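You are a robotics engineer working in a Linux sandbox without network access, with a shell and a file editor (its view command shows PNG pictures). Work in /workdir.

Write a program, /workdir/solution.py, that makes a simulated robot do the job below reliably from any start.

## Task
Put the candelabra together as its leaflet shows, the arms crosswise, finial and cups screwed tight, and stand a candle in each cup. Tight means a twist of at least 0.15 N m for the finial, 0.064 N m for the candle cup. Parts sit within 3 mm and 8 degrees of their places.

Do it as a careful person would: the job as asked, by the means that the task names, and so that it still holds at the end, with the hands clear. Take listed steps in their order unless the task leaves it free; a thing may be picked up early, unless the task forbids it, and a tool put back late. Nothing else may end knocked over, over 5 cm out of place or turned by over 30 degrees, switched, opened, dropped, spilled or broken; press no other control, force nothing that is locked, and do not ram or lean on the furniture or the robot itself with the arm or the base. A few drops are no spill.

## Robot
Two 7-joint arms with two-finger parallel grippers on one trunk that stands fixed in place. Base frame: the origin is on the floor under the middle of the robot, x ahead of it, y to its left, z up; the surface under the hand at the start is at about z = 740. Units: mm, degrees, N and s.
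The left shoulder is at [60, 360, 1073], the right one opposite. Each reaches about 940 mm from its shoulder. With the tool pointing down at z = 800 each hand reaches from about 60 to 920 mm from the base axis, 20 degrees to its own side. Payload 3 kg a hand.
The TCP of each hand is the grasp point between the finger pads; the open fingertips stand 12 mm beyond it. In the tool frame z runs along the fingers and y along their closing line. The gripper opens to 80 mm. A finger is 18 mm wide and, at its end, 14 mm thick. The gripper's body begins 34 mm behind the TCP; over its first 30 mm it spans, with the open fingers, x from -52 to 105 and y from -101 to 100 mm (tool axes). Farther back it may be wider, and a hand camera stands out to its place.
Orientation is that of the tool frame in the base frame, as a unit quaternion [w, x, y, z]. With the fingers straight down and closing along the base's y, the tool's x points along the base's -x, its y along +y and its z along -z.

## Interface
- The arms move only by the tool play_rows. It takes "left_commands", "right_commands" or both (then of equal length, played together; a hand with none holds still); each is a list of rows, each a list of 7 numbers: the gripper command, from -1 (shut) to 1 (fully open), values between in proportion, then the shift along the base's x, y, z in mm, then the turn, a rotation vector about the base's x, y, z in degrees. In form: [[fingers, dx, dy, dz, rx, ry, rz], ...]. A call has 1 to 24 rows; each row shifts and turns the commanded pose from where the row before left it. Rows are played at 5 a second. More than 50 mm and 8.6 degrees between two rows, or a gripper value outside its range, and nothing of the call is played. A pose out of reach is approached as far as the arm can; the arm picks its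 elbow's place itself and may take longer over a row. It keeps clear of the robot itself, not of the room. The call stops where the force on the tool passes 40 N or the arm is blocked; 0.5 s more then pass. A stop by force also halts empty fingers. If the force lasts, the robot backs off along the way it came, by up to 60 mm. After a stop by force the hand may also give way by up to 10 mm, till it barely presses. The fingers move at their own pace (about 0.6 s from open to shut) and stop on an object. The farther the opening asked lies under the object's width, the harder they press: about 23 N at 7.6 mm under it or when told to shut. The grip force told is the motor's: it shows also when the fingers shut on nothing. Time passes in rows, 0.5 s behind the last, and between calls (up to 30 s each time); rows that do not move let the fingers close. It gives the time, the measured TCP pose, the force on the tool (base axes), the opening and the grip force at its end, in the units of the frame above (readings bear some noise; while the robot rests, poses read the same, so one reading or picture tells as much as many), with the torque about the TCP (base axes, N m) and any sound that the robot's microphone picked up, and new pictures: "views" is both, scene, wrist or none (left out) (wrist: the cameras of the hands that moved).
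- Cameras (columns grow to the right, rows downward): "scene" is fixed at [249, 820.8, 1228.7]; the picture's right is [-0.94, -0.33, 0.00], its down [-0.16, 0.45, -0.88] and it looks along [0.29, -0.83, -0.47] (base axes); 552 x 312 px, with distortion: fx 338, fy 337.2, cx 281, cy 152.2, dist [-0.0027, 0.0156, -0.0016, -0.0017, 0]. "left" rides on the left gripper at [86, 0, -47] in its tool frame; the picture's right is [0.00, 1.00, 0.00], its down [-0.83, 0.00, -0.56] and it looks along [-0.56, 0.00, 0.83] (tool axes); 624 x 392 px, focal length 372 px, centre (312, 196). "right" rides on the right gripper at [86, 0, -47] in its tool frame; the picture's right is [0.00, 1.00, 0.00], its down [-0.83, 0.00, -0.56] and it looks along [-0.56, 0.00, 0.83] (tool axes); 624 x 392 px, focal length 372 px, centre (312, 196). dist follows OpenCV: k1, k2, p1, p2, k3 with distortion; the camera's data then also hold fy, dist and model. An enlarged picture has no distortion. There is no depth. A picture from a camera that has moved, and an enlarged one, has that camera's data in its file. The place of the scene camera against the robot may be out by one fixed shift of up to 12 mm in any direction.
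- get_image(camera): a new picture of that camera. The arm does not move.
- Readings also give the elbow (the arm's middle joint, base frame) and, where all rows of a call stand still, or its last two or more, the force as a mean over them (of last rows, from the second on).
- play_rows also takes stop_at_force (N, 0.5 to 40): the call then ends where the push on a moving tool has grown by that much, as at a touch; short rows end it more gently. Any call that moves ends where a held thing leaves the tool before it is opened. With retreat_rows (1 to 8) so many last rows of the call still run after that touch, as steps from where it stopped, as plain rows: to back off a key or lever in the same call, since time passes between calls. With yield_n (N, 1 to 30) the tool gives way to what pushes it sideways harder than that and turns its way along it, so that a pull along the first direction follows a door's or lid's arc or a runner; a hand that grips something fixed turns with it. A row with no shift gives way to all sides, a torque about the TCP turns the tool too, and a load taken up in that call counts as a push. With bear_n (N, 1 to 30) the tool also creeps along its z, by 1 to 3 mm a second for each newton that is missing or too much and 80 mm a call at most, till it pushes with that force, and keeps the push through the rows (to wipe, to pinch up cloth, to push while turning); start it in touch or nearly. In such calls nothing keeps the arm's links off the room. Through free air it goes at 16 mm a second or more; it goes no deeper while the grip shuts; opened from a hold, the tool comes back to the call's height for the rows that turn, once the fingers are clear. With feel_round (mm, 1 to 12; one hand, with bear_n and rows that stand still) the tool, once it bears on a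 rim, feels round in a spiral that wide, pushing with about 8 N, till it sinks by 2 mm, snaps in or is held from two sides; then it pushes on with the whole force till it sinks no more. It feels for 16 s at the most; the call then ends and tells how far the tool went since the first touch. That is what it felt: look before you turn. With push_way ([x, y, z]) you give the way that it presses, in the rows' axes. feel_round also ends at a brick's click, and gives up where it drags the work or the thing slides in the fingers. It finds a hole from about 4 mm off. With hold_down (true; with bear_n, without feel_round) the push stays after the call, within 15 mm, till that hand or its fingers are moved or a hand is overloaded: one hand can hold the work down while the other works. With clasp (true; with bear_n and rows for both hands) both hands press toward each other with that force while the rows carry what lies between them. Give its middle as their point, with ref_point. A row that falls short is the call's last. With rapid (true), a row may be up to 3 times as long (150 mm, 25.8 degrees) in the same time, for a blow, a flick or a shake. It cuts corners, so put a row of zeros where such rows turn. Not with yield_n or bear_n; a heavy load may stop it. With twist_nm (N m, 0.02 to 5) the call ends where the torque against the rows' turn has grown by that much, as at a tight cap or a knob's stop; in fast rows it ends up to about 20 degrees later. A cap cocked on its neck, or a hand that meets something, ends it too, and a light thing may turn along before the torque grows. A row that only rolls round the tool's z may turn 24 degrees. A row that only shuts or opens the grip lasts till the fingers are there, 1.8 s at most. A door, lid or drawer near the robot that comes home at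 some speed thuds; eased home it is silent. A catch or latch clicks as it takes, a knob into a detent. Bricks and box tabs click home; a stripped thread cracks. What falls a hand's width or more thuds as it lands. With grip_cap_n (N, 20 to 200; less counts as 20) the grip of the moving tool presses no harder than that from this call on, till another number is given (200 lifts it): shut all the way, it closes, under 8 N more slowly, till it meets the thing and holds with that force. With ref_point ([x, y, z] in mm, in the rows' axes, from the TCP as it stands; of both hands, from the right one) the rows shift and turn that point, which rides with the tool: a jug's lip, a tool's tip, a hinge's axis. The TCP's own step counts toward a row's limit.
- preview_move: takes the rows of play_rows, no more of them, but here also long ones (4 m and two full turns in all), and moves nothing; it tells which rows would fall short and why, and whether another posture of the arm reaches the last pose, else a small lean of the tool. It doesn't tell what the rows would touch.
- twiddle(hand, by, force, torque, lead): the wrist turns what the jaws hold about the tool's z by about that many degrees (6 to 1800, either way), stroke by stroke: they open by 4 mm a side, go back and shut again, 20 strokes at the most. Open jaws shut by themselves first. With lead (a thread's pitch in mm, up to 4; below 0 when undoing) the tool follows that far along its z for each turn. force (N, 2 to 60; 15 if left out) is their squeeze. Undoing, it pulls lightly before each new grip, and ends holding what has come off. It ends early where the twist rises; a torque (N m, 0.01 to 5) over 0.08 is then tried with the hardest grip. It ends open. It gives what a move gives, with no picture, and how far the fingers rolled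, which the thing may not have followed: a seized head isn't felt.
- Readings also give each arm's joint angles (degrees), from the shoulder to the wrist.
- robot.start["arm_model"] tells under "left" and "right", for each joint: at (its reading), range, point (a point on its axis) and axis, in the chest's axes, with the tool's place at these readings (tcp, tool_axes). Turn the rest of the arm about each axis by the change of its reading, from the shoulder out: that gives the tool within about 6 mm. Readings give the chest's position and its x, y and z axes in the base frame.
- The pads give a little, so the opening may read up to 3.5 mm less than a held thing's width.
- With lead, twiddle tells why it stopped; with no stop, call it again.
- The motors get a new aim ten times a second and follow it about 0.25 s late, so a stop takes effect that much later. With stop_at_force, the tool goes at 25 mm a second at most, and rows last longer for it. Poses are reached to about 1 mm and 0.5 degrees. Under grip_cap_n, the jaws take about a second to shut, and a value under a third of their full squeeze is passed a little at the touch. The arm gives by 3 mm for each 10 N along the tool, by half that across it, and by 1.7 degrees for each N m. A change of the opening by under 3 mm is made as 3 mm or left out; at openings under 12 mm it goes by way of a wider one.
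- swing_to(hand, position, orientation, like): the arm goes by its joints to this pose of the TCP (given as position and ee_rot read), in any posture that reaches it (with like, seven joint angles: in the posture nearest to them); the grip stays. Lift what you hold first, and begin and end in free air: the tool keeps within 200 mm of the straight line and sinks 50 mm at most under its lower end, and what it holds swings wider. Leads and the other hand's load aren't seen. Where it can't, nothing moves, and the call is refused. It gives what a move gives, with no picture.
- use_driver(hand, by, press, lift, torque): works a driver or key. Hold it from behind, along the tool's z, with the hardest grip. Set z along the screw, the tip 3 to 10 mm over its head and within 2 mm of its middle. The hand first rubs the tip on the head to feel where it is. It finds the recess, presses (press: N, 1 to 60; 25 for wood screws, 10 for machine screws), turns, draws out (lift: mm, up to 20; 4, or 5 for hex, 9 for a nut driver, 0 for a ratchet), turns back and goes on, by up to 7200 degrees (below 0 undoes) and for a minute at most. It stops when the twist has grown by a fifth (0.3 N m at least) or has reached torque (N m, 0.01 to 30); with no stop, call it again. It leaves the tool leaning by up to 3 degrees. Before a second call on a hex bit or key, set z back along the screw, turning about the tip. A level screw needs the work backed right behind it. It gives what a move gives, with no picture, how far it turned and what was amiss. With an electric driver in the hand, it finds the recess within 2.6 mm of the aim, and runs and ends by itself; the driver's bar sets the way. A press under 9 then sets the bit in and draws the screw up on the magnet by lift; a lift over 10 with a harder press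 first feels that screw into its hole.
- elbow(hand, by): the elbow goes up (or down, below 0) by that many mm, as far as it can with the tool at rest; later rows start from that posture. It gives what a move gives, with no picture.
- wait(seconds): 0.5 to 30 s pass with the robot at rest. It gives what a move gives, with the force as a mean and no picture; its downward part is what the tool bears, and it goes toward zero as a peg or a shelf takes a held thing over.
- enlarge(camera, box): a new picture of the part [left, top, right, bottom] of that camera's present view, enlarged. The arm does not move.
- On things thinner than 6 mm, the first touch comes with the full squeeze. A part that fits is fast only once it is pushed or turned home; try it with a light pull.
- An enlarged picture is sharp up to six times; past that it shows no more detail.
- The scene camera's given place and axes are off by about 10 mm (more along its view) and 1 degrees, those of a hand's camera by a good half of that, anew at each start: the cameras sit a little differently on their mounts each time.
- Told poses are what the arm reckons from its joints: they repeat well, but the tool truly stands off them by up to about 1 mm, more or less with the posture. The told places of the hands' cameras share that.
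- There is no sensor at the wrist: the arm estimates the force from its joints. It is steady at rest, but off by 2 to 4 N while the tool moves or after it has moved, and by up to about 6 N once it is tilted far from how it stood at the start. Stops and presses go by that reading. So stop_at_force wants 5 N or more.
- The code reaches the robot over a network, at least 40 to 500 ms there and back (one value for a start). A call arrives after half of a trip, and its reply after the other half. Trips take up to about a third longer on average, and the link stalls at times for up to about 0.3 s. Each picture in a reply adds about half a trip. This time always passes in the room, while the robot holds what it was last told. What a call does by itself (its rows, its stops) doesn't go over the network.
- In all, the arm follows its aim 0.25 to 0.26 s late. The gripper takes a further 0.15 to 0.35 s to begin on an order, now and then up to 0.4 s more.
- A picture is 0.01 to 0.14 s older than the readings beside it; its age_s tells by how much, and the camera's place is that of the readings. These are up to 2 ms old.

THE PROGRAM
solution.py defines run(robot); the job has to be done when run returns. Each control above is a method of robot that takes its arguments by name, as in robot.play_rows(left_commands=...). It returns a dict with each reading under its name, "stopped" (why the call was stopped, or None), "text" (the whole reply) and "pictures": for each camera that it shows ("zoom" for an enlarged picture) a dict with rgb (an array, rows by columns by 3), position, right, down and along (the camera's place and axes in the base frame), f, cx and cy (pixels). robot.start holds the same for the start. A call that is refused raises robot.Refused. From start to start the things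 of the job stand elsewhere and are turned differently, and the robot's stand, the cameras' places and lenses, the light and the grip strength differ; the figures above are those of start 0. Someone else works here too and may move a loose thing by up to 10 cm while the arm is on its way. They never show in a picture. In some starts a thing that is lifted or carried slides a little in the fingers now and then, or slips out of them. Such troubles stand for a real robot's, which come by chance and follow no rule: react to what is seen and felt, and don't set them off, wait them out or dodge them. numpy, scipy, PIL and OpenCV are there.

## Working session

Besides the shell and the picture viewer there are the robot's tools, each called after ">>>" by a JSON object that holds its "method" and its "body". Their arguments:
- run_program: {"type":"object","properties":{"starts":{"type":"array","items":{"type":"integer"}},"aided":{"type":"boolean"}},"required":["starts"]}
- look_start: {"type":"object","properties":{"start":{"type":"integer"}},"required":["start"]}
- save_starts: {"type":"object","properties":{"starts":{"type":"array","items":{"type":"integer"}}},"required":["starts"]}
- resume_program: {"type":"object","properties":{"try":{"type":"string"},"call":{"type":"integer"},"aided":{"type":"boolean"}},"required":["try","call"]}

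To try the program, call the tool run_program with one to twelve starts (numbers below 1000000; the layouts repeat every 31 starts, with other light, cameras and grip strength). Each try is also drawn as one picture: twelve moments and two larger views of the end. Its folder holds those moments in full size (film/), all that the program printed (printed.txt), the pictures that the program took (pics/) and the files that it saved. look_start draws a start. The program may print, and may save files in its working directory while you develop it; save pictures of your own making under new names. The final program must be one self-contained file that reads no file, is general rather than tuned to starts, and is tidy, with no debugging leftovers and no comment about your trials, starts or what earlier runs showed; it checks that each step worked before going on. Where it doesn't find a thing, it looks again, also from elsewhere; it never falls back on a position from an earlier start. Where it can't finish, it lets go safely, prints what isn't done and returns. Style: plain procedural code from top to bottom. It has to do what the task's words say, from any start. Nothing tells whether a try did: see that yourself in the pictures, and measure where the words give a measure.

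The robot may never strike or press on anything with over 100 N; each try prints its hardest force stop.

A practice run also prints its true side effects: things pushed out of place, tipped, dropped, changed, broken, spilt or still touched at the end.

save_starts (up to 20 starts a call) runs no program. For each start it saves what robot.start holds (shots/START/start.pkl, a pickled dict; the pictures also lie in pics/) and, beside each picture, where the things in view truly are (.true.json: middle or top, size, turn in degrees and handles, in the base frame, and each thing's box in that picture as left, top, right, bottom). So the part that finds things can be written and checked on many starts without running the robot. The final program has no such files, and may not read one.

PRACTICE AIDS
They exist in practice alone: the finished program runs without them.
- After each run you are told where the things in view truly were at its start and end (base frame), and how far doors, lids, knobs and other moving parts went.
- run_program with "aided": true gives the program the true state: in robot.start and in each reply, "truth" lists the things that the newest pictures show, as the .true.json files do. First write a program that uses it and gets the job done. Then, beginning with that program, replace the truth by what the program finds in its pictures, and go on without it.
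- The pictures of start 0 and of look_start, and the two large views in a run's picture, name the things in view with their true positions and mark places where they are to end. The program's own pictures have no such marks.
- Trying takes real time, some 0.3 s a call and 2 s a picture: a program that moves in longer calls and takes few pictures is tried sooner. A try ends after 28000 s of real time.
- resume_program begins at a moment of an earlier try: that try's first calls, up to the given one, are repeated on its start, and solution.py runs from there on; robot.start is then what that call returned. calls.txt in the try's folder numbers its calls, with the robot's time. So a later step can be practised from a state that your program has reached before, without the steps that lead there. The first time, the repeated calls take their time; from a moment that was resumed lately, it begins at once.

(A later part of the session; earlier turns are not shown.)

```bash
cd /workdir; cat src/a_head.py src/b_shapes.py src/c_fit.py
```

```text
"""Assembles the candelabra: bell cover, long arm, bead, short arm, collar, finial, cups, candles.

Units are mm and degrees. A pose is a 4 x 4 matrix. A thing's own frame has its origin in the
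middle of its underside and z along its axis; an arm runs along its own x.
"""
import cv2
import numpy as np
from scipy import ndimage
from scipy.optimize import least_squares
from scipy.spatial.transform import Rotation

TABLE = 740.0
UP = np.array([0.0, 0.0, 1.0])
HANDS = ("left", "right")

state = {}


# ---------------------------------------------------------------- poses

def turn(vector):
    """The rotation matrix of a rotation vector in degrees."""
    return cv2.Rodrigues(np.radians(np.asarray(vector, float)))[0]


def turn_vector(rotation):
    return np.degrees(Rotation.from_matrix(rotation).as_rotvec())


def make_pose(position, rotation=np.eye(3)):
    pose = np.eye(4)
    pose[:3, :3] = rotation
    pose[:3, 3] = position
    return pose


def inverse(pose):
    return make_pose(-pose[:3, :3].T @ pose[:3, 3], pose[:3, :3].T)


def apply(pose, points):
    return np.asarray(points, float) @ pose[:3, :3].T + pose[:3, 3]


def shifted(pose, step):
    return make_pose(pose[:3, 3] + step, pose[:3, :3])


def wrap(angle, period=360.0):
    return (angle + period / 2) % period - period / 2


def heading(vector):
    return np.degrees(np.arctan2(vector[1], vector[0]))


def way(angle):
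    return np.array([np.cos(np.radians(angle)), np.sin(np.radians(angle)), 0.0])


def angle_between(a, b):
    return np.degrees(np.arccos(np.clip(np.dot(a, b), -1, 1)))


def tool_axes(yaw, pitch=0.0, roll=0.0):
    """Fingers down, the camera looking toward yaw; pitch lifts the fingers that way."""
    return turn([0, 0, yaw]) @ turn([0, -pitch, 0]) @ turn([roll, 0, 0]) @ np.diag([-1.0, 1.0, -1.0])


def tool_yaw(pose):
    return heading(pose[:3, 1]) - 90.0


# ---------------------------------------------------------------- shapes
# A shape is a list of convex pieces, each a set of corner points.

def ring(radius, z, count=40, x=0.0):
    a = (np.arange(count) + 0.5) * 2 * np.pi / count
    return np.stack([x + radius * np.cos(a), radius * np.sin(a), np.full(count, float(z))], 1)


def lathe(*profiles, count=40, x=0.0):
    """Turned pieces, each from a convex list of (radius, height)."""
    return [np.vstack([ring(r, z, count, x) for r, z in profile]) for profile in profiles]


def block(xs, ys, zs):
    return np.array([[x, y, z] for x in xs for y in ys for z in zs], float)


def arm_shape(span, dish_top, tube):
    """A hub, and on each side a tube along the points (x, z) and a dish with its stud."""
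    pieces = lathe([(14.0, 0), (14.0, 13), (13.0, 14)])
    around = ring(4.5, 0, 16)
    for side in (-1, 1):
        pieces += lathe([(9.0, 0), (9.0, dish_top - 2.5)], [(22.0, dish_top - 2.5), (22.0, dish_top)],
                        [(2.5, dish_top), (2.5, dish_top + 7), (1.6, dish_top + 8)], x=side * span)
        hoops = [around[:, [2, 0, 1]] + [side * x, 0, z] for x, z in tube]
        pieces += [np.vstack(pair) for pair in zip(hoops, hoops[1:])]
    return pieces


SPAN = {"long arm": 100.0, "short arm": 64.0}
DISH_TOP = {"long arm": 16.0, "short arm": 15.0}
POST = (lathe([(7.07, 20), (7.07, 127), (5.7, 128)], count=4)
        + lathe([(2.9, 128), (2.9, 143.8), (2.0, 145)], count=24))
SHAPE = {
    "foot": lathe([(64, 0), (64, 16), (60, 20)], count=72),
    "post": POST,
    "bell cover": lathe([(27, 0), (27, 3), (23.5, 10), (15.5, 17)], [(15.5, 17), (12.5, 26)],
                        [(12.5, 26), (13.6, 36)]),
    "long arm": arm_shape(100, 16, [(12, 7), (28, 10), (42, 17), (54, 19), (66, 16), (80, 9), (94, 7)]),
    "bead": lathe([(11.2, 0), (15.5, 5), (18.2, 11), (19, 18), (18.2, 25), (15.5, 31), (11.2, 36)]),
    "short arm": arm_shape(64, 15, [(12, 7), (58, 7)]),
    "collar": lathe([(12, 0), (15.5, 3), (15.5, 9), (12, 12)]),
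    "finial": lathe([(12, 0), (12, 4.5), (8.7, 9)], [(8.7, 9), (8.7, 16)],
                    [(9.8, 16), (13.3, 22.3), (13.3, 36), (0.1, 49)]),
    "cup": lathe([(12.3, 0), (12.3, 11)], [(17, 11), (22, 20), (22, 37.5), (21.3, 39)]),
    "candle": lathe([(17.5, 0), (17.5, 45.5), (16.8, 47)]),
    "leaflet": [np.vstack([block((0, 190), (-210, 210), (0, 5)), block((125,), (-210, 210), (262,))])],
}
CORNERS = {kind: np.vstack(pieces) for kind, pieces in SHAPE.items()}
HEIGHT = {kind: corners[:, 2].max() for kind, corners in CORNERS.items()}
RADIUS = {kind: np.hypot(corners[:, 0], corners[:, 1]).max() for kind, corners in CORNERS.items()}
MATERIAL = {"foot": "dark", "bead": "dark", "candle": "wax", "leaflet": "wax"}
COUNT = {"foot": 1, "bell cover": 1, "long arm": 1, "bead": 1, "short arm": 1, "collar": 1, "finial": 1,
         "cup": 4, "candle": 4}
TILTS = {"bell cover": (0, 112, 180), "bead": (0, 90), "finial": (0, 90), "cup": (0, 90, 180), "candle": (0, 90)}


def finger_shape(opening, margin):
    inner = opening / 2 - 3 - margin
    return [np.vstack([block((-9 - margin, 9 + margin), (side * inner, side * (opening / 2 + thick + margin)), (z,))
                       for thick, z in ((14, 10.5 + margin), (26, -34))]) for side in (-1, 1)]


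def middle(kind, pose):
    return apply(pose, [0, 0, HEIGHT[kind] / 2])


def tilt(pose):
    return angle_between(pose[:3, 2], UP)


def grounded(kind, pose):
    """The pose raised or lowered till the thing touches the table."""
    return shifted(pose, UP * (TABLE - apply(pose, CORNERS[kind])[:, 2].min()))


def resting(kind, spot, yaw=0.0, lean=0.0):
    """The pose on the table with the middle over spot, the axis leaning toward yaw."""
    rotation = turn([0, 0, yaw]) @ turn([0, lean, 0])
    return grounded(kind, make_pose([*spot[:2], TABLE] - rotation[:, 2] * HEIGHT[kind] / 2, rotation))

# ---------------------------------------------------------------- fitting shapes to pictures

def camera_pose(view):
    return view["told"] @ state["mount"][view["hand"]]


def project(view, camera, points):
    local = apply(inverse(camera), points)
    return view["f"] * local[..., :2] / np.maximum(local[..., 2:], 1.0) + view["centre"]


def ground_point(view, pixel, z):
    """Where the rays through pixels meet the height z."""
    camera = camera_pose(view)
    rays = (np.asarray(pixel, float) - view["centre"]) / view["f"] @ camera[:3, :2].T + camera[:3, 2]
    return camera[:3, 3] + rays * (z - camera[2, 3]) / np.minimum(rays[..., 2:], -1e-3)


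def draw(view, pieces, pose, mask=None):
    """Paints the silhouette of a shape into a mask of the picture's size."""
    if mask is None:
        mask = np.zeros(view["rgb"].shape[:2], np.uint8)
    camera = inverse(pose) @ camera_pose(view)
    for piece in pieces:
        if np.min((piece - camera[:3, 3]) @ camera[:3, 2]) > 8:
            hull = cv2.convexHull(np.rint(project(view, camera, piece) * 16).astype(np.int32))
            cv2.fillConvexPoly(mask, hull, 1, shift=4)
    return mask


def outline(view, camera, pieces, count):
    """About count points on a shape's silhouette, with their outward normals in the picture.

    The camera's pose and the points are in the shape's own frame.
    """
    starts, ends, hulls = [], [], []
    for piece in pieces:
        if np.min((piece - camera[:3, 3]) @ camera[:3, 2]) > 8:
            flat = project(view, camera, piece)
            order = cv2.convexHull(flat.astype(np.float32), returnPoints=False)[:, 0]
            starts.append(piece[order])
            ends.append(piece[np.roll(order, -1)])
            hulls.append(flat[order])
    if not hulls:
        return np.zeros((0, 3)), np.zeros((0, 2))
    starts, ends = np.vstack(starts), np.vstack(ends)
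    sides = project(view, camera, ends) - project(view, camera, starts)
    lengths = np.linalg.norm(sides, axis=1) + 1e-9
    run = np.cumsum(lengths)
    spacing = max(1.0, run[-1] / count)
    marks = np.arange(spacing / 2, run[-1], spacing)
    side = np.searchsorted(run, marks)
    share = 1 - (run[side] - marks) / lengths[side]
    points = starts[side] + (ends[side] - starts[side]) * share[:, None]
    normals = sides[side][:, ::-1] * [1, -1] / lengths[side, None]
    beyond = project(view, camera, points) + 0.6 * normals
    free = np.ones(len(points), bool)
    for hull in hulls if len(hulls) > 1 else ():
        outward = (np.roll(hull, -1, 0) - hull)[:, ::-1] * [1, -1]
        free &= (beyond @ outward.T - np.sum(hull * outward, 1)).max(1) > 0
    return points[free], normals[free]


def sample(image, pixels):
    pixels = pixels.astype(np.float32)
    return cv2.remap(image, pixels[..., 0], pixels[..., 1], cv2.INTER_LINEAR, borderMode=cv2.BORDER_REPLICATE)


def find_edges(view, material, pixels, normals, reach):
    """Along each normal: how far off the best edge of that material lies, and how clear it is."""
    step = max(0.5, reach / 14)
    half = int(round(max(1.0, step) / step))
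    side = 2 * half
    span = int(np.ceil(reach / step))
    offsets = np.arange(-span - side - 1, span + side + 2) * step
    line = pixels[:, None] + offsets[None, :, None] * normals[:, None]
    across = 0.8 * normals[:, None, ::-1] * [1, -1]
    colour = (sample(view["rgb"], line - across) + sample(view["rgb"], line + across)) / 2
    middle = np.arange(side, len(offsets) - side)
    inner, outer = colour[:, middle - side], colour[:, middle + side]
    contrast = np.log((inner.sum(2) + 25) / (outer.sum(2) + 25))
    if material == "brass":
        signal, clear = colour @ [1, 0, -1], (brassiness(inner) - brassiness(outer)) / 0.2
    elif material == "dark":
        signal, clear = -colour.sum(2), -contrast / 0.3
    else:
        signal, clear = colour.sum(2), contrast / 0.2
    slope = signal[:, middle - half] - signal[:, middle + half]
    clear = np.clip(clear, 0, 1)
    response = slope * clear * np.exp(-0.5 * (offsets[middle] / reach) ** 2)
    peak = (slope[:, 1:-1] >= slope[:, :-2]) & (slope[:, 1:-1] >= slope[:, 2:])
    best = np.argmax(response[:, 1:-1] * peak, 1) + 1
    row = np.arange(len(best))
    a, b, c = slope[row, best - 1], slope[row, best], slope[row, best + 1]
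    fine = np.clip(0.5 * (a - c) / np.minimum(a - 2 * b + c, -1e-6), -0.5, 0.5)
    return offsets[middle[best]] + fine * step, clear[row, best] * peak[row, best - 1]


def brassiness(colour):
    return (colour[..., 0] - colour[..., 2]) / (colour[..., 0] + colour[..., 2] + 12.0)


def match_edges(view, kind, pose, reach):
    """Outline points of a thing with normals, the pixels where its edges were found, and weights."""
    camera = inverse(pose) @ camera_pose(view)
    points, normals = outline(view, camera, SHAPE[kind], min(70 + 40 * len(SHAPE[kind]), 400))
    pixels = project(view, camera, points)
    height, width = view["hidden"].shape
    shown = np.all((pixels > 2) & (pixels < [width - 3, height - 3]), 1)
    column, row = np.rint(pixels[shown]).astype(int).T
    shown[shown] = view["hidden"][row, column] == 0
    points, normals, pixels = points[shown], normals[shown], pixels[shown]
    offsets, weights, zoom = np.zeros(0), np.zeros(0), 1.0
    if len(points):
        zoom = max(1.0, 0.4 * view["f"] / np.median(np.linalg.norm(points - camera[:3, 3], axis=1)))
        offsets, weights = find_edges(view, MATERIAL.get(kind, "brass"), pixels, normals, reach * zoom)
    return {"points": points, "normals": normals, "found": pixels + offsets[:, None] * normals,
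            "weights": weights, "zoom": zoom, "shown": shown.mean() if len(shown) else 0.0}


def misfit(view, camera, pose, match):
    pixels = project(view, inverse(pose) @ camera, match["points"])
    return np.sum((pixels - match["found"]) * match["normals"], 1) / match["zoom"]


def nudged(pose, change, pivot):
    """The pose shifted by change[:3] and turned by change[3:] about a point of its own."""
    rotation = turn(change[3:]) @ pose[:3, :3]
    return make_pose(apply(pose, pivot) + change[:3] - rotation @ pivot, rotation)


def robust_solve(residuals, weights, slack, offset, scale):
    """The change that best removes the residuals, outliers aside; offset + change is held to slack."""
    free = np.flatnonzero(slack > 0)
    base = residuals(np.zeros(len(slack)))
    slopes = np.stack([(residuals(0.01 * np.eye(len(slack))[i]) - base) / 0.01 for i in free], 1)
    step = np.zeros(len(free))
    for _ in range(6):
        trust = weights / (1 + ((base + slopes @ step) / scale) ** 2) ** 2
        normal = slopes.T @ (slopes * trust[:, None]) + np.diag(slack[free] ** -2.0)
        step = -np.linalg.solve(normal, slopes.T @ (trust * base) + offset[free] / slack[free] ** 2)
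    change = np.zeros(len(slack))
    change[free] = step
    return change


def narrowing(reach):
    return [reach * 0.6 ** i for i in range(9) if reach * 0.6 ** i > 2.0] + [2.0, 2.0]


def fit(views, kind, pose, slack, reach=6.0):
    """Fits a thing's pose to the edges in the views.

    slack tells how far it may shift along and turn about the base's x, y and z; 0 is not at all,
    and None for z keeps it on the table. Returns the pose, the share of its visible outline that
    lies on edges, and the largest share that one view shows.
    """
    on_table = slack[2] is None
    slack, total = np.array([value or 0.0 for value in slack]), np.zeros(6)
    cameras = [camera_pose(view) for view in views]

    def moved(change):
        result = nudged(pose, change, UP * HEIGHT[kind] / 2)
        return grounded(kind, result) if on_table else result

    def residuals(change):
        result = moved(change)
        return np.concatenate([misfit(v, c, result, m) for v, c, m in zip(views, cameras, matches)])

    for width in narrowing(reach):
        matches = [match_edges(view, kind, pose, width) for view in views]
        weights = np.concatenate([match["weights"] for match in matches])
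        shown = max(match["shown"] for match in matches)
        if weights.sum() < 8:
            return pose, 0.0, shown
        change = robust_solve(residuals, weights, slack, total, 0.6 * width)
        errors = residuals(change)
        pose, total = moved(change), total + change
    return pose, float(np.mean((np.abs(errors) < 1.2) & (weights > 0.4))), shown


def table_slack(kind, pose):
    """How a thing that rests on the table can be off."""
    lying = 45 < tilt(pose) < 150
    return [30, 30, None, 8 * lying, 8 * lying, 20 * (lying or kind in SPAN or kind in ("post", "leaflet"))]


def masked(view, skip=None):
    """The view with the fingers and all known things but one marked as hidden."""
    hidden = draw(view, finger_shape(view["opening"], state["doubt"]), view["tool"])
    for thing in state["things"]:
        backdrop = thing["kind"] in ("foot", "leaflet") and skip is not None and skip["kind"] not in MATERIAL
        if thing is not skip and not backdrop:
            held = state["held"].get(view["hand"]) is thing
            draw(view, SHAPE[thing["kind"]], view["tool"] @ thing["grip"] if held else thing["pose"], hidden)
    return dict(view, hidden=cv2.dilate(hidden, np.ones((5, 5), np.uint8)))


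def in_sight(view, kind, pose):
    pixels = project(view, camera_pose(view), apply(pose, CORNERS[kind][::7]))
    return np.mean(np.all((pixels > 0) & (pixels < view["rgb"].shape[1::-1]), 1)) > 0.3


def calibrate(views, things, reach, shift=8.0, swivel=0.6):
    """Adjusts how the cameras sit on the hands together with the places of the things."""
    pairs = [(masked(view, thing), i) for view in views for i, thing in enumerate(things)
             if in_sight(view, thing["kind"], thing["pose"])]
    slack = np.concatenate([([shift] * 3 + [swivel] * 3) * 2]
                           + [np.multiply(table_slack(t["kind"], t["pose"])[5] > 0, [0, 0, 0, 0, 0, 20]) + [30, 30, 0, 0, 0, 0]
                              for t in things])
    total = np.zeros(len(slack))

    def adjusted(change):
        change = change.reshape(-1, 6)
        mounts = {hand: nudged(state["mount"][hand], step, np.zeros(3)) for hand, step in zip(HANDS, change)}
        return mounts, [nudged(t["pose"], step, np.zeros(3)) if step.any() else t["pose"] for t, step in zip(things, change[2:])]

    def residuals(change):
        mounts, poses = adjusted(change)
        return np.concatenate([misfit(view, view["told"] @ mounts[view["hand"]], poses[i], match)
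                               for (view, i), match in zip(pairs, matches)])

    for width in narrowing(reach):
        matches = [match_edges(view, things[i]["kind"], things[i]["pose"], width) for view, i in pairs]
        change = robust_solve(residuals, np.concatenate([match["weights"] for match in matches]), slack, total, 0.6 * width)
        state["mount"], poses = adjusted(change)
        total += change
        for thing, pose in zip(things, poses):
            thing["pose"] = pose
```

```bash
cd /workdir; cat src/d_arm.py src/e_find.py
```

```text
# ---------------------------------------------------------------- moving the arms

SHOULDER = {"left": np.array([60.0, 360.0, 1073.0]), "right": np.array([60.0, -360.0, 1073.0])}
SIDE = {"left": 1.0, "right": -1.0}
WRIST_MIDDLE = {"left": -45.0, "right": 45.0}
WRIST_RANGE = 162.0
UPPER_ARM, FOREARM = 326.6, 392.8
NEAREST, FARTHEST = 262.0, 712.0
PARK = {hand: make_pose([320, 420 * SIDE[hand], 1080], tool_axes(0)) for hand in HANDS}


class Setback(Exception):
    """A step went wrong in a way that calls for a new look and a new plan."""


def note(reply):
    state["reply"] = reply
    return reply


def reading(hand, name):
    return state["reply"][f"{hand}_{name}"]


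def measured(hand):
    w, x, y, z = reading(hand, "ee_rot")
    return make_pose(reading(hand, "position"), Rotation.from_quat([x, y, z, w]).as_matrix())


def unit(vectors):
    return vectors / np.maximum(np.linalg.norm(vectors, axis=-1, keepdims=True), 1e-9)


def posture(hand, poses):
    """The elbow-up posture for each tool pose: reach used, last joint's angle, and points of the wrist."""
    along = poses[:, :3, 2]
    flange = poses[:, :3, 3] - 207 * along
    radial = unit((flange - SHOULDER[hand]) * [1, 1, 0])
    lead = radial + 0.3 * UP * np.sum(along * radial, 1, keepdims=True)
    for _ in range(5):
        offset = unit(lead - along * np.sum(lead * along, 1, keepdims=True))
        wrist = flange - 88 * offset
        reach = np.linalg.norm(wrist - SHOULDER[hand], axis=1)
        line = (wrist - SHOULDER[hand]) / reach[:, None]
        above = unit(UP - line * line[:, 2:])
        bend = np.arccos(np.clip((reach ** 2 + FOREARM ** 2 - UPPER_ARM ** 2) / (2 * reach * FOREARM), -1, 1))
        dip = (bend + np.radians(12.1 - 25.0))[:, None]
        lead = line * np.cos(dip) - above * np.sin(dip)
    last = np.degrees(np.arctan2(-np.sum(offset * poses[:, :3, 1], 1), -np.sum(offset * poses[:, :3, 0], 1)))
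    points = np.stack([wrist, wrist + 55 * np.cross(offset, along), wrist - 130 * lead], 1)
    return reach, wrap(last - WRIST_MIDDLE[hand]), points


def strain(hand, poses):
    """For each tool pose: 0 if it is easy for the arm, rising to 1 where it is out of reach."""
    reach, last, _ = posture(hand, poses)
    limits = [(reach - FARTHEST) / 50, (NEAREST - reach) / 40, (np.abs(last) - WRIST_RANGE) / 20,
              (-270 - SIDE[hand] * poses[:, 1, 3]) / 40]
    return np.maximum(np.max(limits, 0) + 1, 0)


def tool_angles(hand, pose):
    """Yaw, pitch and roll of a tool pose, the yaw on the side that the last joint allows."""
    yaw, pitch, roll = Rotation.from_matrix(pose[:3, :3] @ np.diag([-1.0, 1.0, -1.0])).as_euler("ZYX", degrees=True)
    about = heading(pose[:3, 3] - SHOULDER[hand]) + WRIST_MIDDLE[hand] + posture(hand, pose[None])[1][0]
    return np.array([about + wrap(yaw - about), -pitch, roll])


def between(hand, start, goal, mm=30.0, degrees=7.5):
    """Evenly spaced poses from start (left out) to goal."""
    first, last = tool_angles(hand, start), tool_angles(hand, goal)
    size = max(np.linalg.norm(goal[:3, 3] - start[:3, 3]) / mm, np.abs(last - first).sum() / degrees)
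    return [make_pose(start[:3, 3] + (goal[:3, 3] - start[:3, 3]) * share, tool_axes(*first + (last - first) * share))
            for share in np.linspace(0, 1, int(np.ceil(size - 1e-6)) + 1)[1:]]


def backed(pose, distance):
    """The tool pose drawn back along the fingers."""
    return shifted(pose, -distance * pose[:3, 2])


def play(hand, poses, **options):
    """Moves the tool through the poses. Returns why it was stopped, or None."""
    fingers = state["opening"][hand] / 40 - 1
    for first in range(0, len(poses), 24):
        part = poses[first:first + 24]
        rows = [[float(v) for v in (fingers, *(b[:3, 3] - a[:3, 3]), *turn_vector(b[:3, :3] @ a[:3, :3].T))]
                for a, b in zip([state["aim"][hand]] + part, part)]
        reply = note(state["robot"].play_rows(**{f"{hand}_commands": rows}, **options))
        stopped = reply["stopped"] or ("out of reach" if "out of reach" in reply["text"] else None)
        state["aim"][hand] = measured(hand) if stopped else part[-1]
        if hand in state["held"] and ("left the tool" in reply["text"] or reading(hand, "grip_width") < 4):
            raise Setback(f"the {state['held'][hand]['kind']} slipped out of the fingers")
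        if stopped:
            return stopped
    return None


def glide(hand, goal, mm=25.0):
    """Moves the tool straight to the goal through free air."""
    stopped = play(hand, between(hand, state["aim"][hand], goal, mm) + [goal])
    if stopped:
        raise Setback(stopped)


def settle(hand, goal):
    """Brings the tool to the goal nearby and takes out what the arm falls short."""
    glide(hand, goal, 10)
    for _ in range(2):
        error = goal[:3, 3] - measured(hand)[:3, 3]
        if 0.25 < np.linalg.norm(error) < 4:
            play(hand, [shifted(state["aim"][hand], error)] * 2)


def feel(hand, step, mm=3.0, force=7.0):
    """Shifts the tool slowly by step, stopping at a touch. Returns how much of the way is left."""
    start = measured(hand)[:3, 3]
    goal = shifted(state["aim"][hand], step)
    play(hand, between(hand, state["aim"][hand], goal, mm) + [goal], stop_at_force=force)
    return np.dot(start + step - measured(hand)[:3, 3], unit(step))


def set_fingers(hand, opening):
    state["opening"][hand] = opening
    play(hand, [state["aim"][hand]])
    return reading(hand, "grip_width")


def make_view(hand, picture):
    axes = np.array([picture["right"], picture["down"], picture["along"]], float).T
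    rgb = np.asarray(picture["rgb"], np.float32)
    gain = state["gain"].setdefault(hand, 100 / np.median(rgb[:280].reshape(-1, 3), 0))
    return {"hand": hand, "rgb": rgb * gain, "told": make_pose(picture["position"], Rotation.from_matrix(axes).as_matrix()),
            "f": picture["f"], "centre": np.array([picture["cx"], picture["cy"]]) - 0.5,
            "tool": measured(hand), "opening": reading(hand, "grip_width")}


def look(hand):
    reply = note(state["robot"].wait(seconds=0.5))
    return make_view(hand, state["robot"].get_image(camera=hand)["pictures"][hand])


# ---------------------------------------------------------------- finding things

LEAST_SUPPORT = {"brass": 0.55, "dark": 0.45, "wax": 0.38}


def from_above(view, image, xs, ys, z):
    """An image laid onto the plane at height z, rows along x; NaN where that is not shown."""
    grid = np.stack([*np.meshgrid(xs, ys, indexing="ij"), np.full((len(xs), len(ys)), z)], -1)
    pixels = project(view, camera_pose(view), grid)
    shown = np.all((pixels > 0) & (pixels < np.subtract(image.shape[1::-1], 1)), -1)
    flat = sample(image, pixels)
    flat[~shown | (sample(view["hidden"], pixels) > 0)] = np.nan
    return flat


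def find_room(views):
    """Notes the table's edges, where it meets the bluer wall and floor, and the leaflet."""
    xs, ys = np.arange(200.0, 1100.0, 4), np.arange(-800.0, 800.0, 4)
    views = [masked(view) for view in views]
    layers = np.ma.masked_invalid([from_above(view, view["rgb"], xs, ys, TABLE) for view in views])
    top = np.ma.median(layers, axis=0)
    light = np.ma.log(top.mean(2) + 5)
    plain = (np.ma.where((brassiness(top) > -0.06) & (light > 3.4), 1.0, -1.0)).filled(0)
    across = np.cumsum(plain[(xs > 400) & (xs < 740)].sum(0))
    along = np.cumsum(plain[:, np.abs(ys) < 350].sum(1)[xs < 500][::-1])
    state["table"] = {"right": ys[np.argmin(across)], "left": ys[np.argmax(across)],
                      "front": xs[xs < 500][::-1][np.argmax(along)]}
    white = (light > np.ma.median(light) + 0.25).filled(False).astype(float)
    band = ndimage.uniform_filter(white, (6, 105))
    rise = (np.roll(band, -3, 0) - np.roll(band, 3, 0)) * (np.abs(ys) < 300)
    row, column = np.unravel_index(np.argmax(rise[10:-10]), rise[10:-10].shape)
    if rise[row + 10, column] > 0.4:
        pose = make_pose([xs[row + 10], ys[column], TABLE])
        state["things"].append({"kind": "leaflet", "fixed": True,
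                                "pose": fit(views, "leaflet", pose, table_slack("leaflet", pose), 12)[0]})


def on_table(spot, margin=0.0):
    table = state["table"]
    for thing in state["things"]:
        if thing["kind"] == "leaflet":
            depth, across, _ = apply(inverse(thing["pose"]), [*spot[:2], TABLE])
            if depth > -margin - 10 and abs(across) < 220 + margin:
                return False
    return table["front"] + margin < spot[0] < 1050 - margin and table["right"] + margin < spot[1] < table["left"] - margin


def rests(kind, yaw, upset):
    """The ways a thing may rest, as (yaw, lean); all but the finial stand upright unless upset."""
    leans = TILTS.get(kind, (0,)) if upset or kind == "finial" else (0,)
    return [(yaw + step, lean) for lean in leans for step in (range(0, 360, 45) if 0 < lean < 180 else (0,))]


def brass_guesses(view, kinds, upset):
    """For each patch of brass, the kinds and poses whose silhouettes cover it best."""
    shown = view["hidden"] == 0
    smooth = cv2.GaussianBlur(view["rgb"], (0, 0), 0.8)
    brass = brassiness(smooth) > np.where(smooth[..., 0] > 190, 0.13, 0.24)
    labels, _ = ndimage.label(ndimage.binary_fill_holes(cv2.morphologyEx(brass.astype(np.uint8), cv2.MORPH_CLOSE, np.ones((3, 3)))) & shown)
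    guesses = []
    for label in np.flatnonzero(np.bincount(labels.ravel())[1:] > 90) + 1:
        patch = labels == label
        spots = ground_point(view, np.argwhere(patch)[:, ::-1], TABLE + 14)[:, :2]
        centre = spots.mean(0)
        if not on_table(centre, -20):
            continue
        spread, axes = np.linalg.eigh(np.cov(spots.T))
        tried = []
        for kind in kinds:
            if (kind in SPAN) != (spread[1] > 36 ** 2):
                continue
            for yaw, lean in rests(kind, heading(axes[:, 1]), upset):
                pose = resting(kind, centre, yaw, lean)
                for _ in range(2):
                    cover = (draw(view, SHAPE[kind], pose) > 0) & shown
                    overlap = np.count_nonzero(cover & patch) / np.count_nonzero(cover | patch)
                    if overlap < 0.2:
                        break
                    pose = shifted(pose, [*centre - ground_point(view, np.argwhere(cover)[:, ::-1], TABLE + 14)[:, :2].mean(0), 0])
                tried.append((overlap, kind, pose))
        tried.sort(key=lambda entry: -entry[0])
        guesses += [(kind, pose) for overlap, kind, pose in tried[:3] if overlap > max(0.5, tried[0][0] - 0.08)]
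    return guesses


def plain_guesses(view, kind, upset):
    """Places that are lighter (for wax) or darker than their surroundings at the thing's size."""
    step = 8.0 if kind == "foot" else 3.0
    xs, ys = np.arange(240.0, 1040.0, step), np.arange(-720.0, 640.0, step)
    light = np.log(view["rgb"].mean(2) + 8) * (1 if kind == "candle" else -1)
    light[brassiness(view["rgb"]) > 0.24] = np.nan
    flat = from_above(view, light, xs, ys, TABLE + {"foot": 14, "bead": 20, "candle": 40}[kind])
    known = np.isfinite(flat).astype(np.float32)
    flat = np.nan_to_num(flat)

    def blurred(size):
        weight = cv2.GaussianBlur(known, (0, 0), size / step)
        return cv2.GaussianBlur(flat, (0, 0), size / step) / (weight + 1e-4), weight

    (inner, weight), (outer, _) = blurred(0.55 * RADIUS[kind]), blurred(1.2 * RADIUS[kind])
    contrast = (inner - outer) * (weight > 0.4)
    peaks = np.argwhere((contrast > 0.05) & (contrast == ndimage.maximum_filter(contrast, int(1.6 * RADIUS[kind] / step))))
    spots = [(xs[i], ys[j]) for i, j in sorted(peaks, key=lambda peak: -contrast[tuple(peak)]) if on_table((xs[i], ys[j]))]
    return [(kind, resting(kind, spot, yaw, lean)) for spot in spots[:COUNT[kind] + 4]
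            for yaw, lean in rests(kind, 0, upset) if yaw < 180]


def same_place(kind, pose, other_kind, other_pose):
    limit = 30 if kind in SPAN or other_kind in SPAN else 0.75 * (RADIUS[kind] + RADIUS[other_kind])
    return np.linalg.norm((middle(kind, pose) - middle(other_kind, other_pose))[:2]) < limit


def agreement(views, kind, pose, reach):
    """How well the views, each fitted by itself, bear a thing out; also the best of those fits."""
    fits = [fit([view], kind, pose, table_slack(kind, pose), reach) for view in views if in_sight(view, kind, pose)]
    votes = [shown * (support - LEAST_SUPPORT[MATERIAL.get(kind, "brass")]) for _, support, shown in fits]
    return (sum(votes), fits[np.argmax(votes)][0]) if fits else (0.0, pose)


def search(views, wanted, upset):
    """Looks for things that are not known yet; wanted tells how many of each kind. Returns those found."""
    views = [masked(view) for view in views]
    sightings = []
    for view in views:
        guesses = brass_guesses(view, [kind for kind in wanted if kind not in MATERIAL], upset)
        guesses += [guess for kind in wanted if kind in MATERIAL for guess in plain_guesses(view, kind, upset)]
        for kind, pose in guesses:
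            pose, support, shown = fit([view], kind, pose, table_slack(kind, pose), 14 if kind == "foot" else 9)
            if support > LEAST_SUPPORT[MATERIAL.get(kind, "brass")] and shown > 0.4:
                sightings.append((support * shown, kind, pose))
    candidates = []
    for _, kind, pose in sorted(sightings, key=lambda entry: -entry[0]):
        if not any(other == kind and same_place(kind, pose, other, at) and angle_between(pose[:3, 2], at[:3, 2]) < 25
                   for _, at, other in candidates):
            candidates.append((*agreement(views, kind, pose, 3 + state["doubt"]), kind))
    found = []
    for score, pose, kind in sorted(candidates, key=lambda entry: -entry[0]):
        taken = any(same_place(kind, pose, thing["kind"], thing["pose"]) for thing in found + state["things"]
                    if thing["kind"] != "leaflet")
        if score > 0.1 and not taken and sum(thing["kind"] == kind for thing in found) < wanted[kind]:
            found.append({"kind": kind, "pose": pose, "fixed": False, "score": score})
    return found
```

```bash
cd /workdir; cat src/f_plan.py
```

```text
# ---------------------------------------------------------------- keeping clear
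# The hand is a set of spheres (x, y, z, radius). What it could hit is a set of upright prisms
# (x, y, angle, half length, half width, rounding, top).

def spheres(radius, xs, ys, zs):
    points = block(xs, ys, zs)
    return np.column_stack([points, np.full(len(points), radius)])


BODY = np.vstack([spheres(10, (-14, 0, 14), np.linspace(-91, 91, 15), (-44,)),
                  spheres(27, (0,), np.linspace(-74, 74, 7), (-70,)),
                  spheres(10, (-14, 14), (-92, 92), (-62, -80)),
                  spheres(12, (0,), (-90, -65, 65, 90), (-104,)),
                  spheres(6, (-46, -34), (-13, 0, 13), (-53, -81)),
                  spheres(5, (94,), (-10, 0, 10), (-56,)), spheres(18, (91,), (0,), (-69,)),
                  spheres(5, (104,), (-10, 10), (-71,)), spheres(10, (65,), (0,), (-82,)),
                  spheres(24, (-47,), (-47,), (-122,)), spheres(48, (0,), (0,), (-140, -175, -210, -250))])
WRIST_RADII = (62, 55, 62)


def arm_spheres(hand, poses, opening, load=None):
    """The spheres of fingers, hand, wrist and a held thing (its kind and its pose in the tool) for each pose."""
    local = [spheres(4, (-5, 5), (side * (opening / 2 + 4), side * (opening / 2 + thick - 4)), (z,))
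             for side in (-1, 1) for z, thick in ((8, 14), (-2, 15), (-12, 19), (-22, 25), (-30, 26))] + [BODY]
    if load is not None:
        corners = CORNERS[load[0]][::5]
        points = apply(load[1], np.vstack([corners, corners * [0.55, 0.55, 1]]))
        local.append(np.column_stack([points, np.ones(len(points))]))
    local = np.vstack(local)
    centres = np.einsum("nij,sj->nsi", poses[:, :3, :3], local[:, :3]) + poses[:, None, :3, 3]
    return np.concatenate([centres, posture(hand, poses)[2]], 1), np.concatenate([local[:, 3], WRIST_RADII])


def prisms_of(kind, pose):
    if kind == "leaflet":
        pieces = [block((0.46 * low, 195), (-212, 212), (low + 14,)) for low in range(0, 266, 14)]
    else:
        pieces = SHAPE[kind]
    rows = []
    for piece in pieces:
        points = apply(pose, piece).astype(np.float32)
        centre, radius = cv2.minEnclosingCircle(points[:, :2].copy())
        box_centre, (length, width), angle = cv2.minAreaRect(points[:, :2].copy())
        if np.pi * radius ** 2 < length * width:
            rows.append((*centre, 0, 0, 0, radius, points[:, 2].max()))
        else:
            rows.append((*box_centre, angle, length / 2, width / 2, 0, points[:, 2].max()))
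    return rows


def obstacles(without=(), planned=()):
    """The wall at the table's right, whatever stands beyond its left edge, and the things on it."""
    table = state["table"]
    rows = [(600, table["right"] - 496, 0, 900, 500, 0, 3000), (1150, table["left"] + 520, 0, 400, 500, 0, 1300),
            (600, table["left"] + 520, 0, 900, 500, 0, TABLE + 20)]
    skipped = [id(thing) for thing in [*without, *state["held"].values()]]
    skipped += [id(thing) for thing in things_of("foot") if id(thing.get("on")) in skipped]
    for thing in [*state["things"], *planned]:
        if id(thing) not in skipped:
            rows += prisms_of(thing["kind"], thing["pose"])
    return np.array(rows, float)


def side_gaps(points, prisms):
    """The level distance from each point to each prism."""
    dx, dy = points[..., 0, None] - prisms[:, 0], points[..., 1, None] - prisms[:, 1]
    cos, sin = np.cos(np.radians(prisms[:, 2])), np.sin(np.radians(prisms[:, 2]))
    along = np.maximum(np.abs(dx * cos + dy * sin) - prisms[:, 3], 0)
    across = np.maximum(np.abs(dy * cos - dx * sin) - prisms[:, 4], 0)
    return np.maximum(np.hypot(along, across) - prisms[:, 5], 0)


def near(prisms, pose):
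    return prisms[side_gaps(pose[:3, 3], prisms) < (170 if pose[2, 2] < -0.99 else 450)]


def clearance(hand, poses, opening, prisms):
    """For each tool pose, how far hand and wrist stay from the prisms and the table, up to 12."""
    result = []
    for pose, centres, radii in ((pose, *arm_spheres(hand, pose[None], opening)) for pose in poses):
        close = near(prisms, pose)
        gaps = np.hypot(side_gaps(centres[0], close), np.maximum(centres[0, :, 2, None] - close[:, 6], 0))
        floor = centres[0, :, 2] - TABLE + np.where(radii == 4, 10.5, 4.0)
        result.append(min(np.min(np.minimum(gaps.min(1, initial=99), floor) - radii), 12.0))
    return np.array(result)


def lowest_heights(hand, poses, opening, load, prisms, margin):
    """For each tool pose, the least height at which it keeps the margin from everything."""
    centres, radii = arm_spheres(hand, poses, opening, load)
    heights = []
    for pose, points in zip(poses, centres):
        close = near(prisms, pose)
        room = (radii[:, None] + margin) ** 2 - side_gaps(points, close) ** 2
        lifts = np.where(room > 0, close[:, 6] + np.sqrt(np.abs(room)) - points[:, 2, None], -np.inf)
        heights.append(pose[2, 3] + max(lifts.max(initial=-np.inf), np.max(TABLE + margin + radii - points[:, 2])))
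    return np.array(heights)


def held_load(hand):
    thing = state["held"].get(hand)
    return thing and ("foot" if thing["kind"] == "post" else thing["kind"], thing["grip"])


def route(hand, start, goal, opening):
    """Tool poses from start to goal that rise over what is in the way, or None."""
    prisms, load = obstacles(), held_load(hand)
    margin = 18.0
    while margin > 3 and lowest_heights(hand, np.array([start, goal]), opening, load, prisms, margin).max() > 1250:
        margin -= 3
    half_way = (start[:3, 3] + goal[:3, 3]) / 2
    best_cost, best = np.inf, None
    for via in (None, half_way, start[:3, 3], goal[:3, 3], [560, 230 * SIDE[hand], half_way[2]], [600, 0, half_way[2]]):
        stops = [start, goal] if via is None else [start, make_pose(via, start[:3, :3]), make_pose(via, goal[:3, :3]), goal]
        poses = np.array([start] + [pose for a, b in zip(stops, stops[1:]) for pose in between(hand, a, b, 16, 4)])
        heights = np.maximum(lowest_heights(hand, poses, opening, load, prisms, margin), min(start[2, 3], goal[2, 3]))
        heights = ndimage.maximum_filter1d(heights, 3, mode="nearest")
        steps = np.arange(len(poses))
        tops = np.concatenate([heights, [start[2, 3], goal[2, 3]]])
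        heights = np.max(tops - 12.0 * np.abs(steps[:, None] - np.concatenate([steps, steps[[0, -1]]])), 1)
        poses[:, 2, 3] = np.minimum(np.maximum.accumulate(heights), np.maximum.accumulate(heights[::-1])[::-1])
        rise = heights.max() - max(start[2, 3], goal[2, 3])
        if heights.max() < 1200 and strain(hand, poses).max() < 1.25 and rise + 2 * len(poses) < best_cost:
            best_cost, best = rise + 2 * len(poses), poses
            if rise < 130:
                break
    if best is None:
        return None
    path = list(best[2:-1:2]) + [best[-1]]
    if best[0][2, 3] > start[2, 3] + 1:
        path = between(hand, start, best[0]) + [best[0]] + path
    if best[-1][2, 3] > goal[2, 3] + 1:
        path = path + [best[-1]] + between(hand, best[-1], goal)
    return path + [goal]


def travel(hand, goal, opening=None):
    """Takes the tool to the goal, after the other hand has gone out of the way."""
    for other in HANDS:
        if other != hand and goal is not PARK[hand] and not np.allclose(state["aim"][other], PARK[other], atol=5):
            travel(other, PARK[other], 80)
    opening = state["opening"][hand] if opening is None else opening
    path = route(hand, state["aim"][hand], goal, max(opening, reading(hand, "grip_width")))
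    if path is None:
        raise Setback(f"the {hand} hand finds no free way")
    state["opening"][hand] = opening
    stopped = play(hand, path)
    if stopped:
        raise Setback(stopped)


def lifted_clear(hand, pose, opening, margin=15.0):
    """The tool pose, raised as far as it takes to stand free."""
    height = lowest_heights(hand, pose[None], opening, held_load(hand), obstacles(), margin)[0]
    return shifted(pose, UP * max(height - pose[2, 3], 0))


# ---------------------------------------------------------------- choosing grasps and places

# For each kind: the width that the fingers take, and the TCP's height on its axis when it is
# taken from above and when it is taken at a slant or lying.
GRASP = {"post": (10, 120, 120), "bell cover": (27, 39, 35), "long arm": (28, 14, 14), "bead": (38, 25, 20),
         "short arm": (28, 14, 14), "collar": (31, 13.5, 13.5), "finial": (26.6, 32, 28.5), "cup": (44, 35, 29),
         "candle": (35, 41, 32)}
SEAT = {"bell cover": 20, "long arm": 56, "bead": 70, "short arm": 106, "collar": 120, "finial": 132}
CUP_FLOOR = 14.0


def things_of(kind):
    return [thing for thing in state["things"] if thing["kind"] == kind]


def loose_things():
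    return [thing for thing in state["things"] if not thing["fixed"]]


def finished(site):
    """The whole candelabra on a foot that stands at site, in the order of building."""
    parts = [("foot", site), ("post", site)]
    parts += [(kind, site @ make_pose(UP * seat, turn(UP * 90 * (kind == "short arm")))) for kind, seat in SEAT.items()]
    cups = [pose @ make_pose([end * SPAN[kind], 0, DISH_TOP[kind]]) for kind, pose in parts if kind in SPAN for end in (1, -1)]
    parts += [("cup", pose) for pose in cups] + [("candle", shifted(pose, UP * CUP_FLOOR)) for pose in cups]
    return [{"kind": kind, "pose": pose} for kind, pose in parts]


def footprint(kind, pose):
    """Centres of discs that cover a thing from above, and their radius."""
    if kind in SPAN:
        return apply(pose, block(np.linspace(-1, 1, 5) * SPAN[kind], (0,), (0,))), 22.0
    return middle(kind, pose)[None], RADIUS["foot" if kind == "post" else kind] + 8.0 * (tilt(pose) > 45)


def in_the_way(site):
    """The loose things that would be hard to take once the parts before them stand at site."""
    prisms, crowding = [], []
    for part in finished(site):
        prisms += prisms_of(part["kind"], part["pose"])
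        for thing in things_of(part["kind"]):
            centres, radius = footprint(thing["kind"], thing["pose"])
            gaps = side_gaps(centres, np.array(prisms)) - radius
            tall = np.array(prisms)[:, 6] > TABLE + 45
            if part["kind"] in SEAT:
                tall[-len(SHAPE[part["kind"]]):] = False
            middle_gap = gaps[len(gaps) // 2, tall].min(initial=99)
            if not thing["fixed"] and (gaps[:, :1].min() < 12 or gaps[:, tall].min(initial=99) < 12 or middle_gap < 55):
                crowding += [] if any(thing is other for other in crowding) else [thing]
    return crowding


def choose_site():
    """Where the foot is to stand: in reach of both hands, with as little shifting of things as may be."""
    post = things_of("post")[0]["pose"]
    here = make_pose(post[:3, 3], turn(UP * wrap(heading(post[:3, 0]), 90)))
    leaflet = np.array([row for thing in things_of("leaflet") for row in prisms_of("leaflet", thing["pose"])]).reshape(-1, 7)
    choices = []
    for site in [here] + [make_pose([x, y, TABLE]) for x in range(460, 641, 30) for y in range(-150, 151, 30)]:
        studs = np.array([part["pose"][:3, 3] for part in finished(site) if part["kind"] == "cup"])
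        reach = np.array([np.hypot(*(studs - SHOULDER[hand])[:, :2].T) for hand in HANDS])
        if 330 < reach.min() and reach.max() < 750 and side_gaps(studs, leaflet).min(initial=999) > 90 and on_table(site[:3, 3], 80):
            distance = np.linalg.norm(site[:3, 3] - post[:3, 3])
            choices.append((1.5 * (site is not here) + len(in_the_way(site)) + distance / 400, site))
    return min(choices, key=lambda choice: choice[0])[1]


def grasp_poses(thing, pitches):
    """Tool poses that take the thing by its sides, each with a measure of how awkward it is."""
    kind, pose = thing["kind"], thing["pose"]
    upright, lying = tilt(pose) < 20, 20 <= tilt(pose) < 160
    if kind in SPAN:
        yaws = [(heading(pose[:3, 0]) + flip + skew, abs(skew) / 7) for flip in (0, 180) for skew in (-28, -14, 0, 14, 28)]
    elif kind == "post":
        yaws = [(heading(pose[:3, 0]) + flip, 0) for flip in range(0, 360, 90)]
    elif lying:
        yaws = [(heading(pose[:3, 2]) + flip, 0) for flip in (0, 180)]
    else:
        yaws = [(yaw, 0) for yaw in range(0, 360, 10)]
    result = []
    for pitch in pitches:
        point = apply(pose, UP * GRASP[kind][1 if upright and pitch == 0 else 2])
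        point[2] = max(point[2], TABLE + 1.5 + 12 * np.cos(np.radians(pitch)) + 9 * np.sin(np.radians(abs(pitch))))
        result += [(make_pose(point, tool_axes(yaw, pitch)), cost + abs(pitch) / 5) for yaw, cost in yaws]
    return result


def good_grasps(thing, pitches, hands=HANDS):
    """The grasps that are in reach and clear, the best first, as (hand, tool pose, opening)."""
    prisms, ranked = obstacles(), []
    poses, costs = map(np.array, zip(*grasp_poses(thing, pitches)))
    for hand in hands:
        present = tool_angles(hand, state["aim"][hand])[0]
        for pose, cost, effort in zip(poses, costs, strain(hand, poses)):
            if effort > 1 or any(np.allclose(pose, failed, atol=0.1) for failed in thing.get("failed", [])):
                continue
            cost += 4 * effort + abs(tool_angles(hand, pose)[0] - present) / 120
            cost += np.linalg.norm(pose[:3, 3] - state["aim"][hand][:3, 3]) / 400 - SIDE[hand] * pose[1, 3] / 200
            for spare in (24, 12):
                opening = GRASP[thing["kind"]][0] + spare
                clear = clearance(hand, [pose, backed(pose, 25), backed(pose, HOVER)], opening, prisms).min()
                if clear > 3:
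                    ranked.append((cost - clear, hand, pose, opening))
                if clear > 6:
                    break
    return [entry[1:] for entry in sorted(ranked, key=lambda entry: entry[0])]


HOVER = 60.0


def righting(thing, grasp):
    """The turn that stands a thing up in this grasp, or lays it down if it is on its head."""
    axis = thing["pose"][:3, 2]
    if tilt(thing["pose"]) > 160:
        return turn(90 * unit(np.cross(grasp[:3, 2], -UP)))
    return turn(unit(np.cross(axis, UP)) * tilt(thing["pose"]))


def set_down_pose(hand, thing, grasp, opening, rotation, site):
    """The best pose for the thing on the table, turned by rotation and about the vertical, or None.

    The foot goes to the site; anything else goes where it is easy to take while the site is built on.
    """
    kind, grip = thing["kind"], inverse(grasp) @ thing["pose"]
    start = middle(kind, thing["pose"])
    if kind == "post":
        prisms, spots = obstacles([thing]), site[None, :3, 3]
        yaws = heading(site[:3, 0]) - heading(thing["pose"][:3, 0]) + np.arange(0, 360, 90)
    else:
        prisms, spots = obstacles([thing], finished(site)), block(range(380, 721, 20), range(-480, 481, 20), (0,))
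        spots, yaws = spots[[on_table(spot, 70) for spot in spots]], range(0, 360, 30)
    tall = prisms[:, 6] > TABLE + 52
    choices = []
    for yaw in yaws:
        axes = turn(UP * yaw) @ rotation @ thing["pose"][:3, :3]
        poses = np.repeat(grounded(kind, make_pose(-axes[:, 2] * HEIGHT[kind] / 2, axes))[None], len(spots), 0)
        centres, radius = footprint(kind, poses[0])
        poses[:, :2, 3] += spots[:, :2]
        tools = poses @ inverse(grip)
        gaps = side_gaps(centres + spots[:, None], prisms).min(1) - radius
        room = np.minimum(np.min(gaps - 35 * tall, 1), 35)
        from_above = np.hypot(*(spots - SHOULDER[hand])[:, :2].T)
        if tilt(poses[0]) > 45:
            nexts = np.array([make_pose([*spot[:2], TABLE + 17], tool_axes(heading(axes[:, 2]) + 180, 30)) for spot in spots])
        else:
            nexts = tools
        effort = np.maximum(strain(hand, tools), strain(hand, nexts))
        cost = 4 * effort - room / 3 + np.linalg.norm((spots - start)[:, :2], axis=1) / 60 + abs(wrap(yaw)) / 90
        inside = np.min(centres[:, 0]) + spots[:, 0] > state["table"]["front"] + 40
        usable = (effort < 0.9) & ((kind == "post") | (room > 10) & inside & (from_above > 360) & (from_above < 720))
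        choices += zip(cost[usable], poses[usable], tools[usable], nexts[usable])
    for _, pose, tool, following in sorted(choices, key=lambda choice: choice[0])[:600]:
        if clearance(hand, [tool, backed(tool, HOVER), following, backed(following, HOVER)], opening, prisms).min() > 7:
            return pose
    return None


def plan_shift(thing, site):
    """How to bring a thing to a better place, upright if one move can do it: (hand, grasp, opening, pose)."""
    grasps = good_grasps(thing, (0, 15, 30, 38, -15, -30, -38, -45, -52, -60))
    for stand_up in (True, False):
        for hand, grasp, opening in grasps:
            rotation = righting(thing, grasp) if stand_up else np.eye(3)
            if (rotation @ grasp[:3, 2])[2] < -0.45:
                pose = set_down_pose(hand, thing, grasp, opening, rotation, site)
                if pose is not None and (tilt(pose) < 160):
                    return hand, grasp, opening, pose
    return None
```

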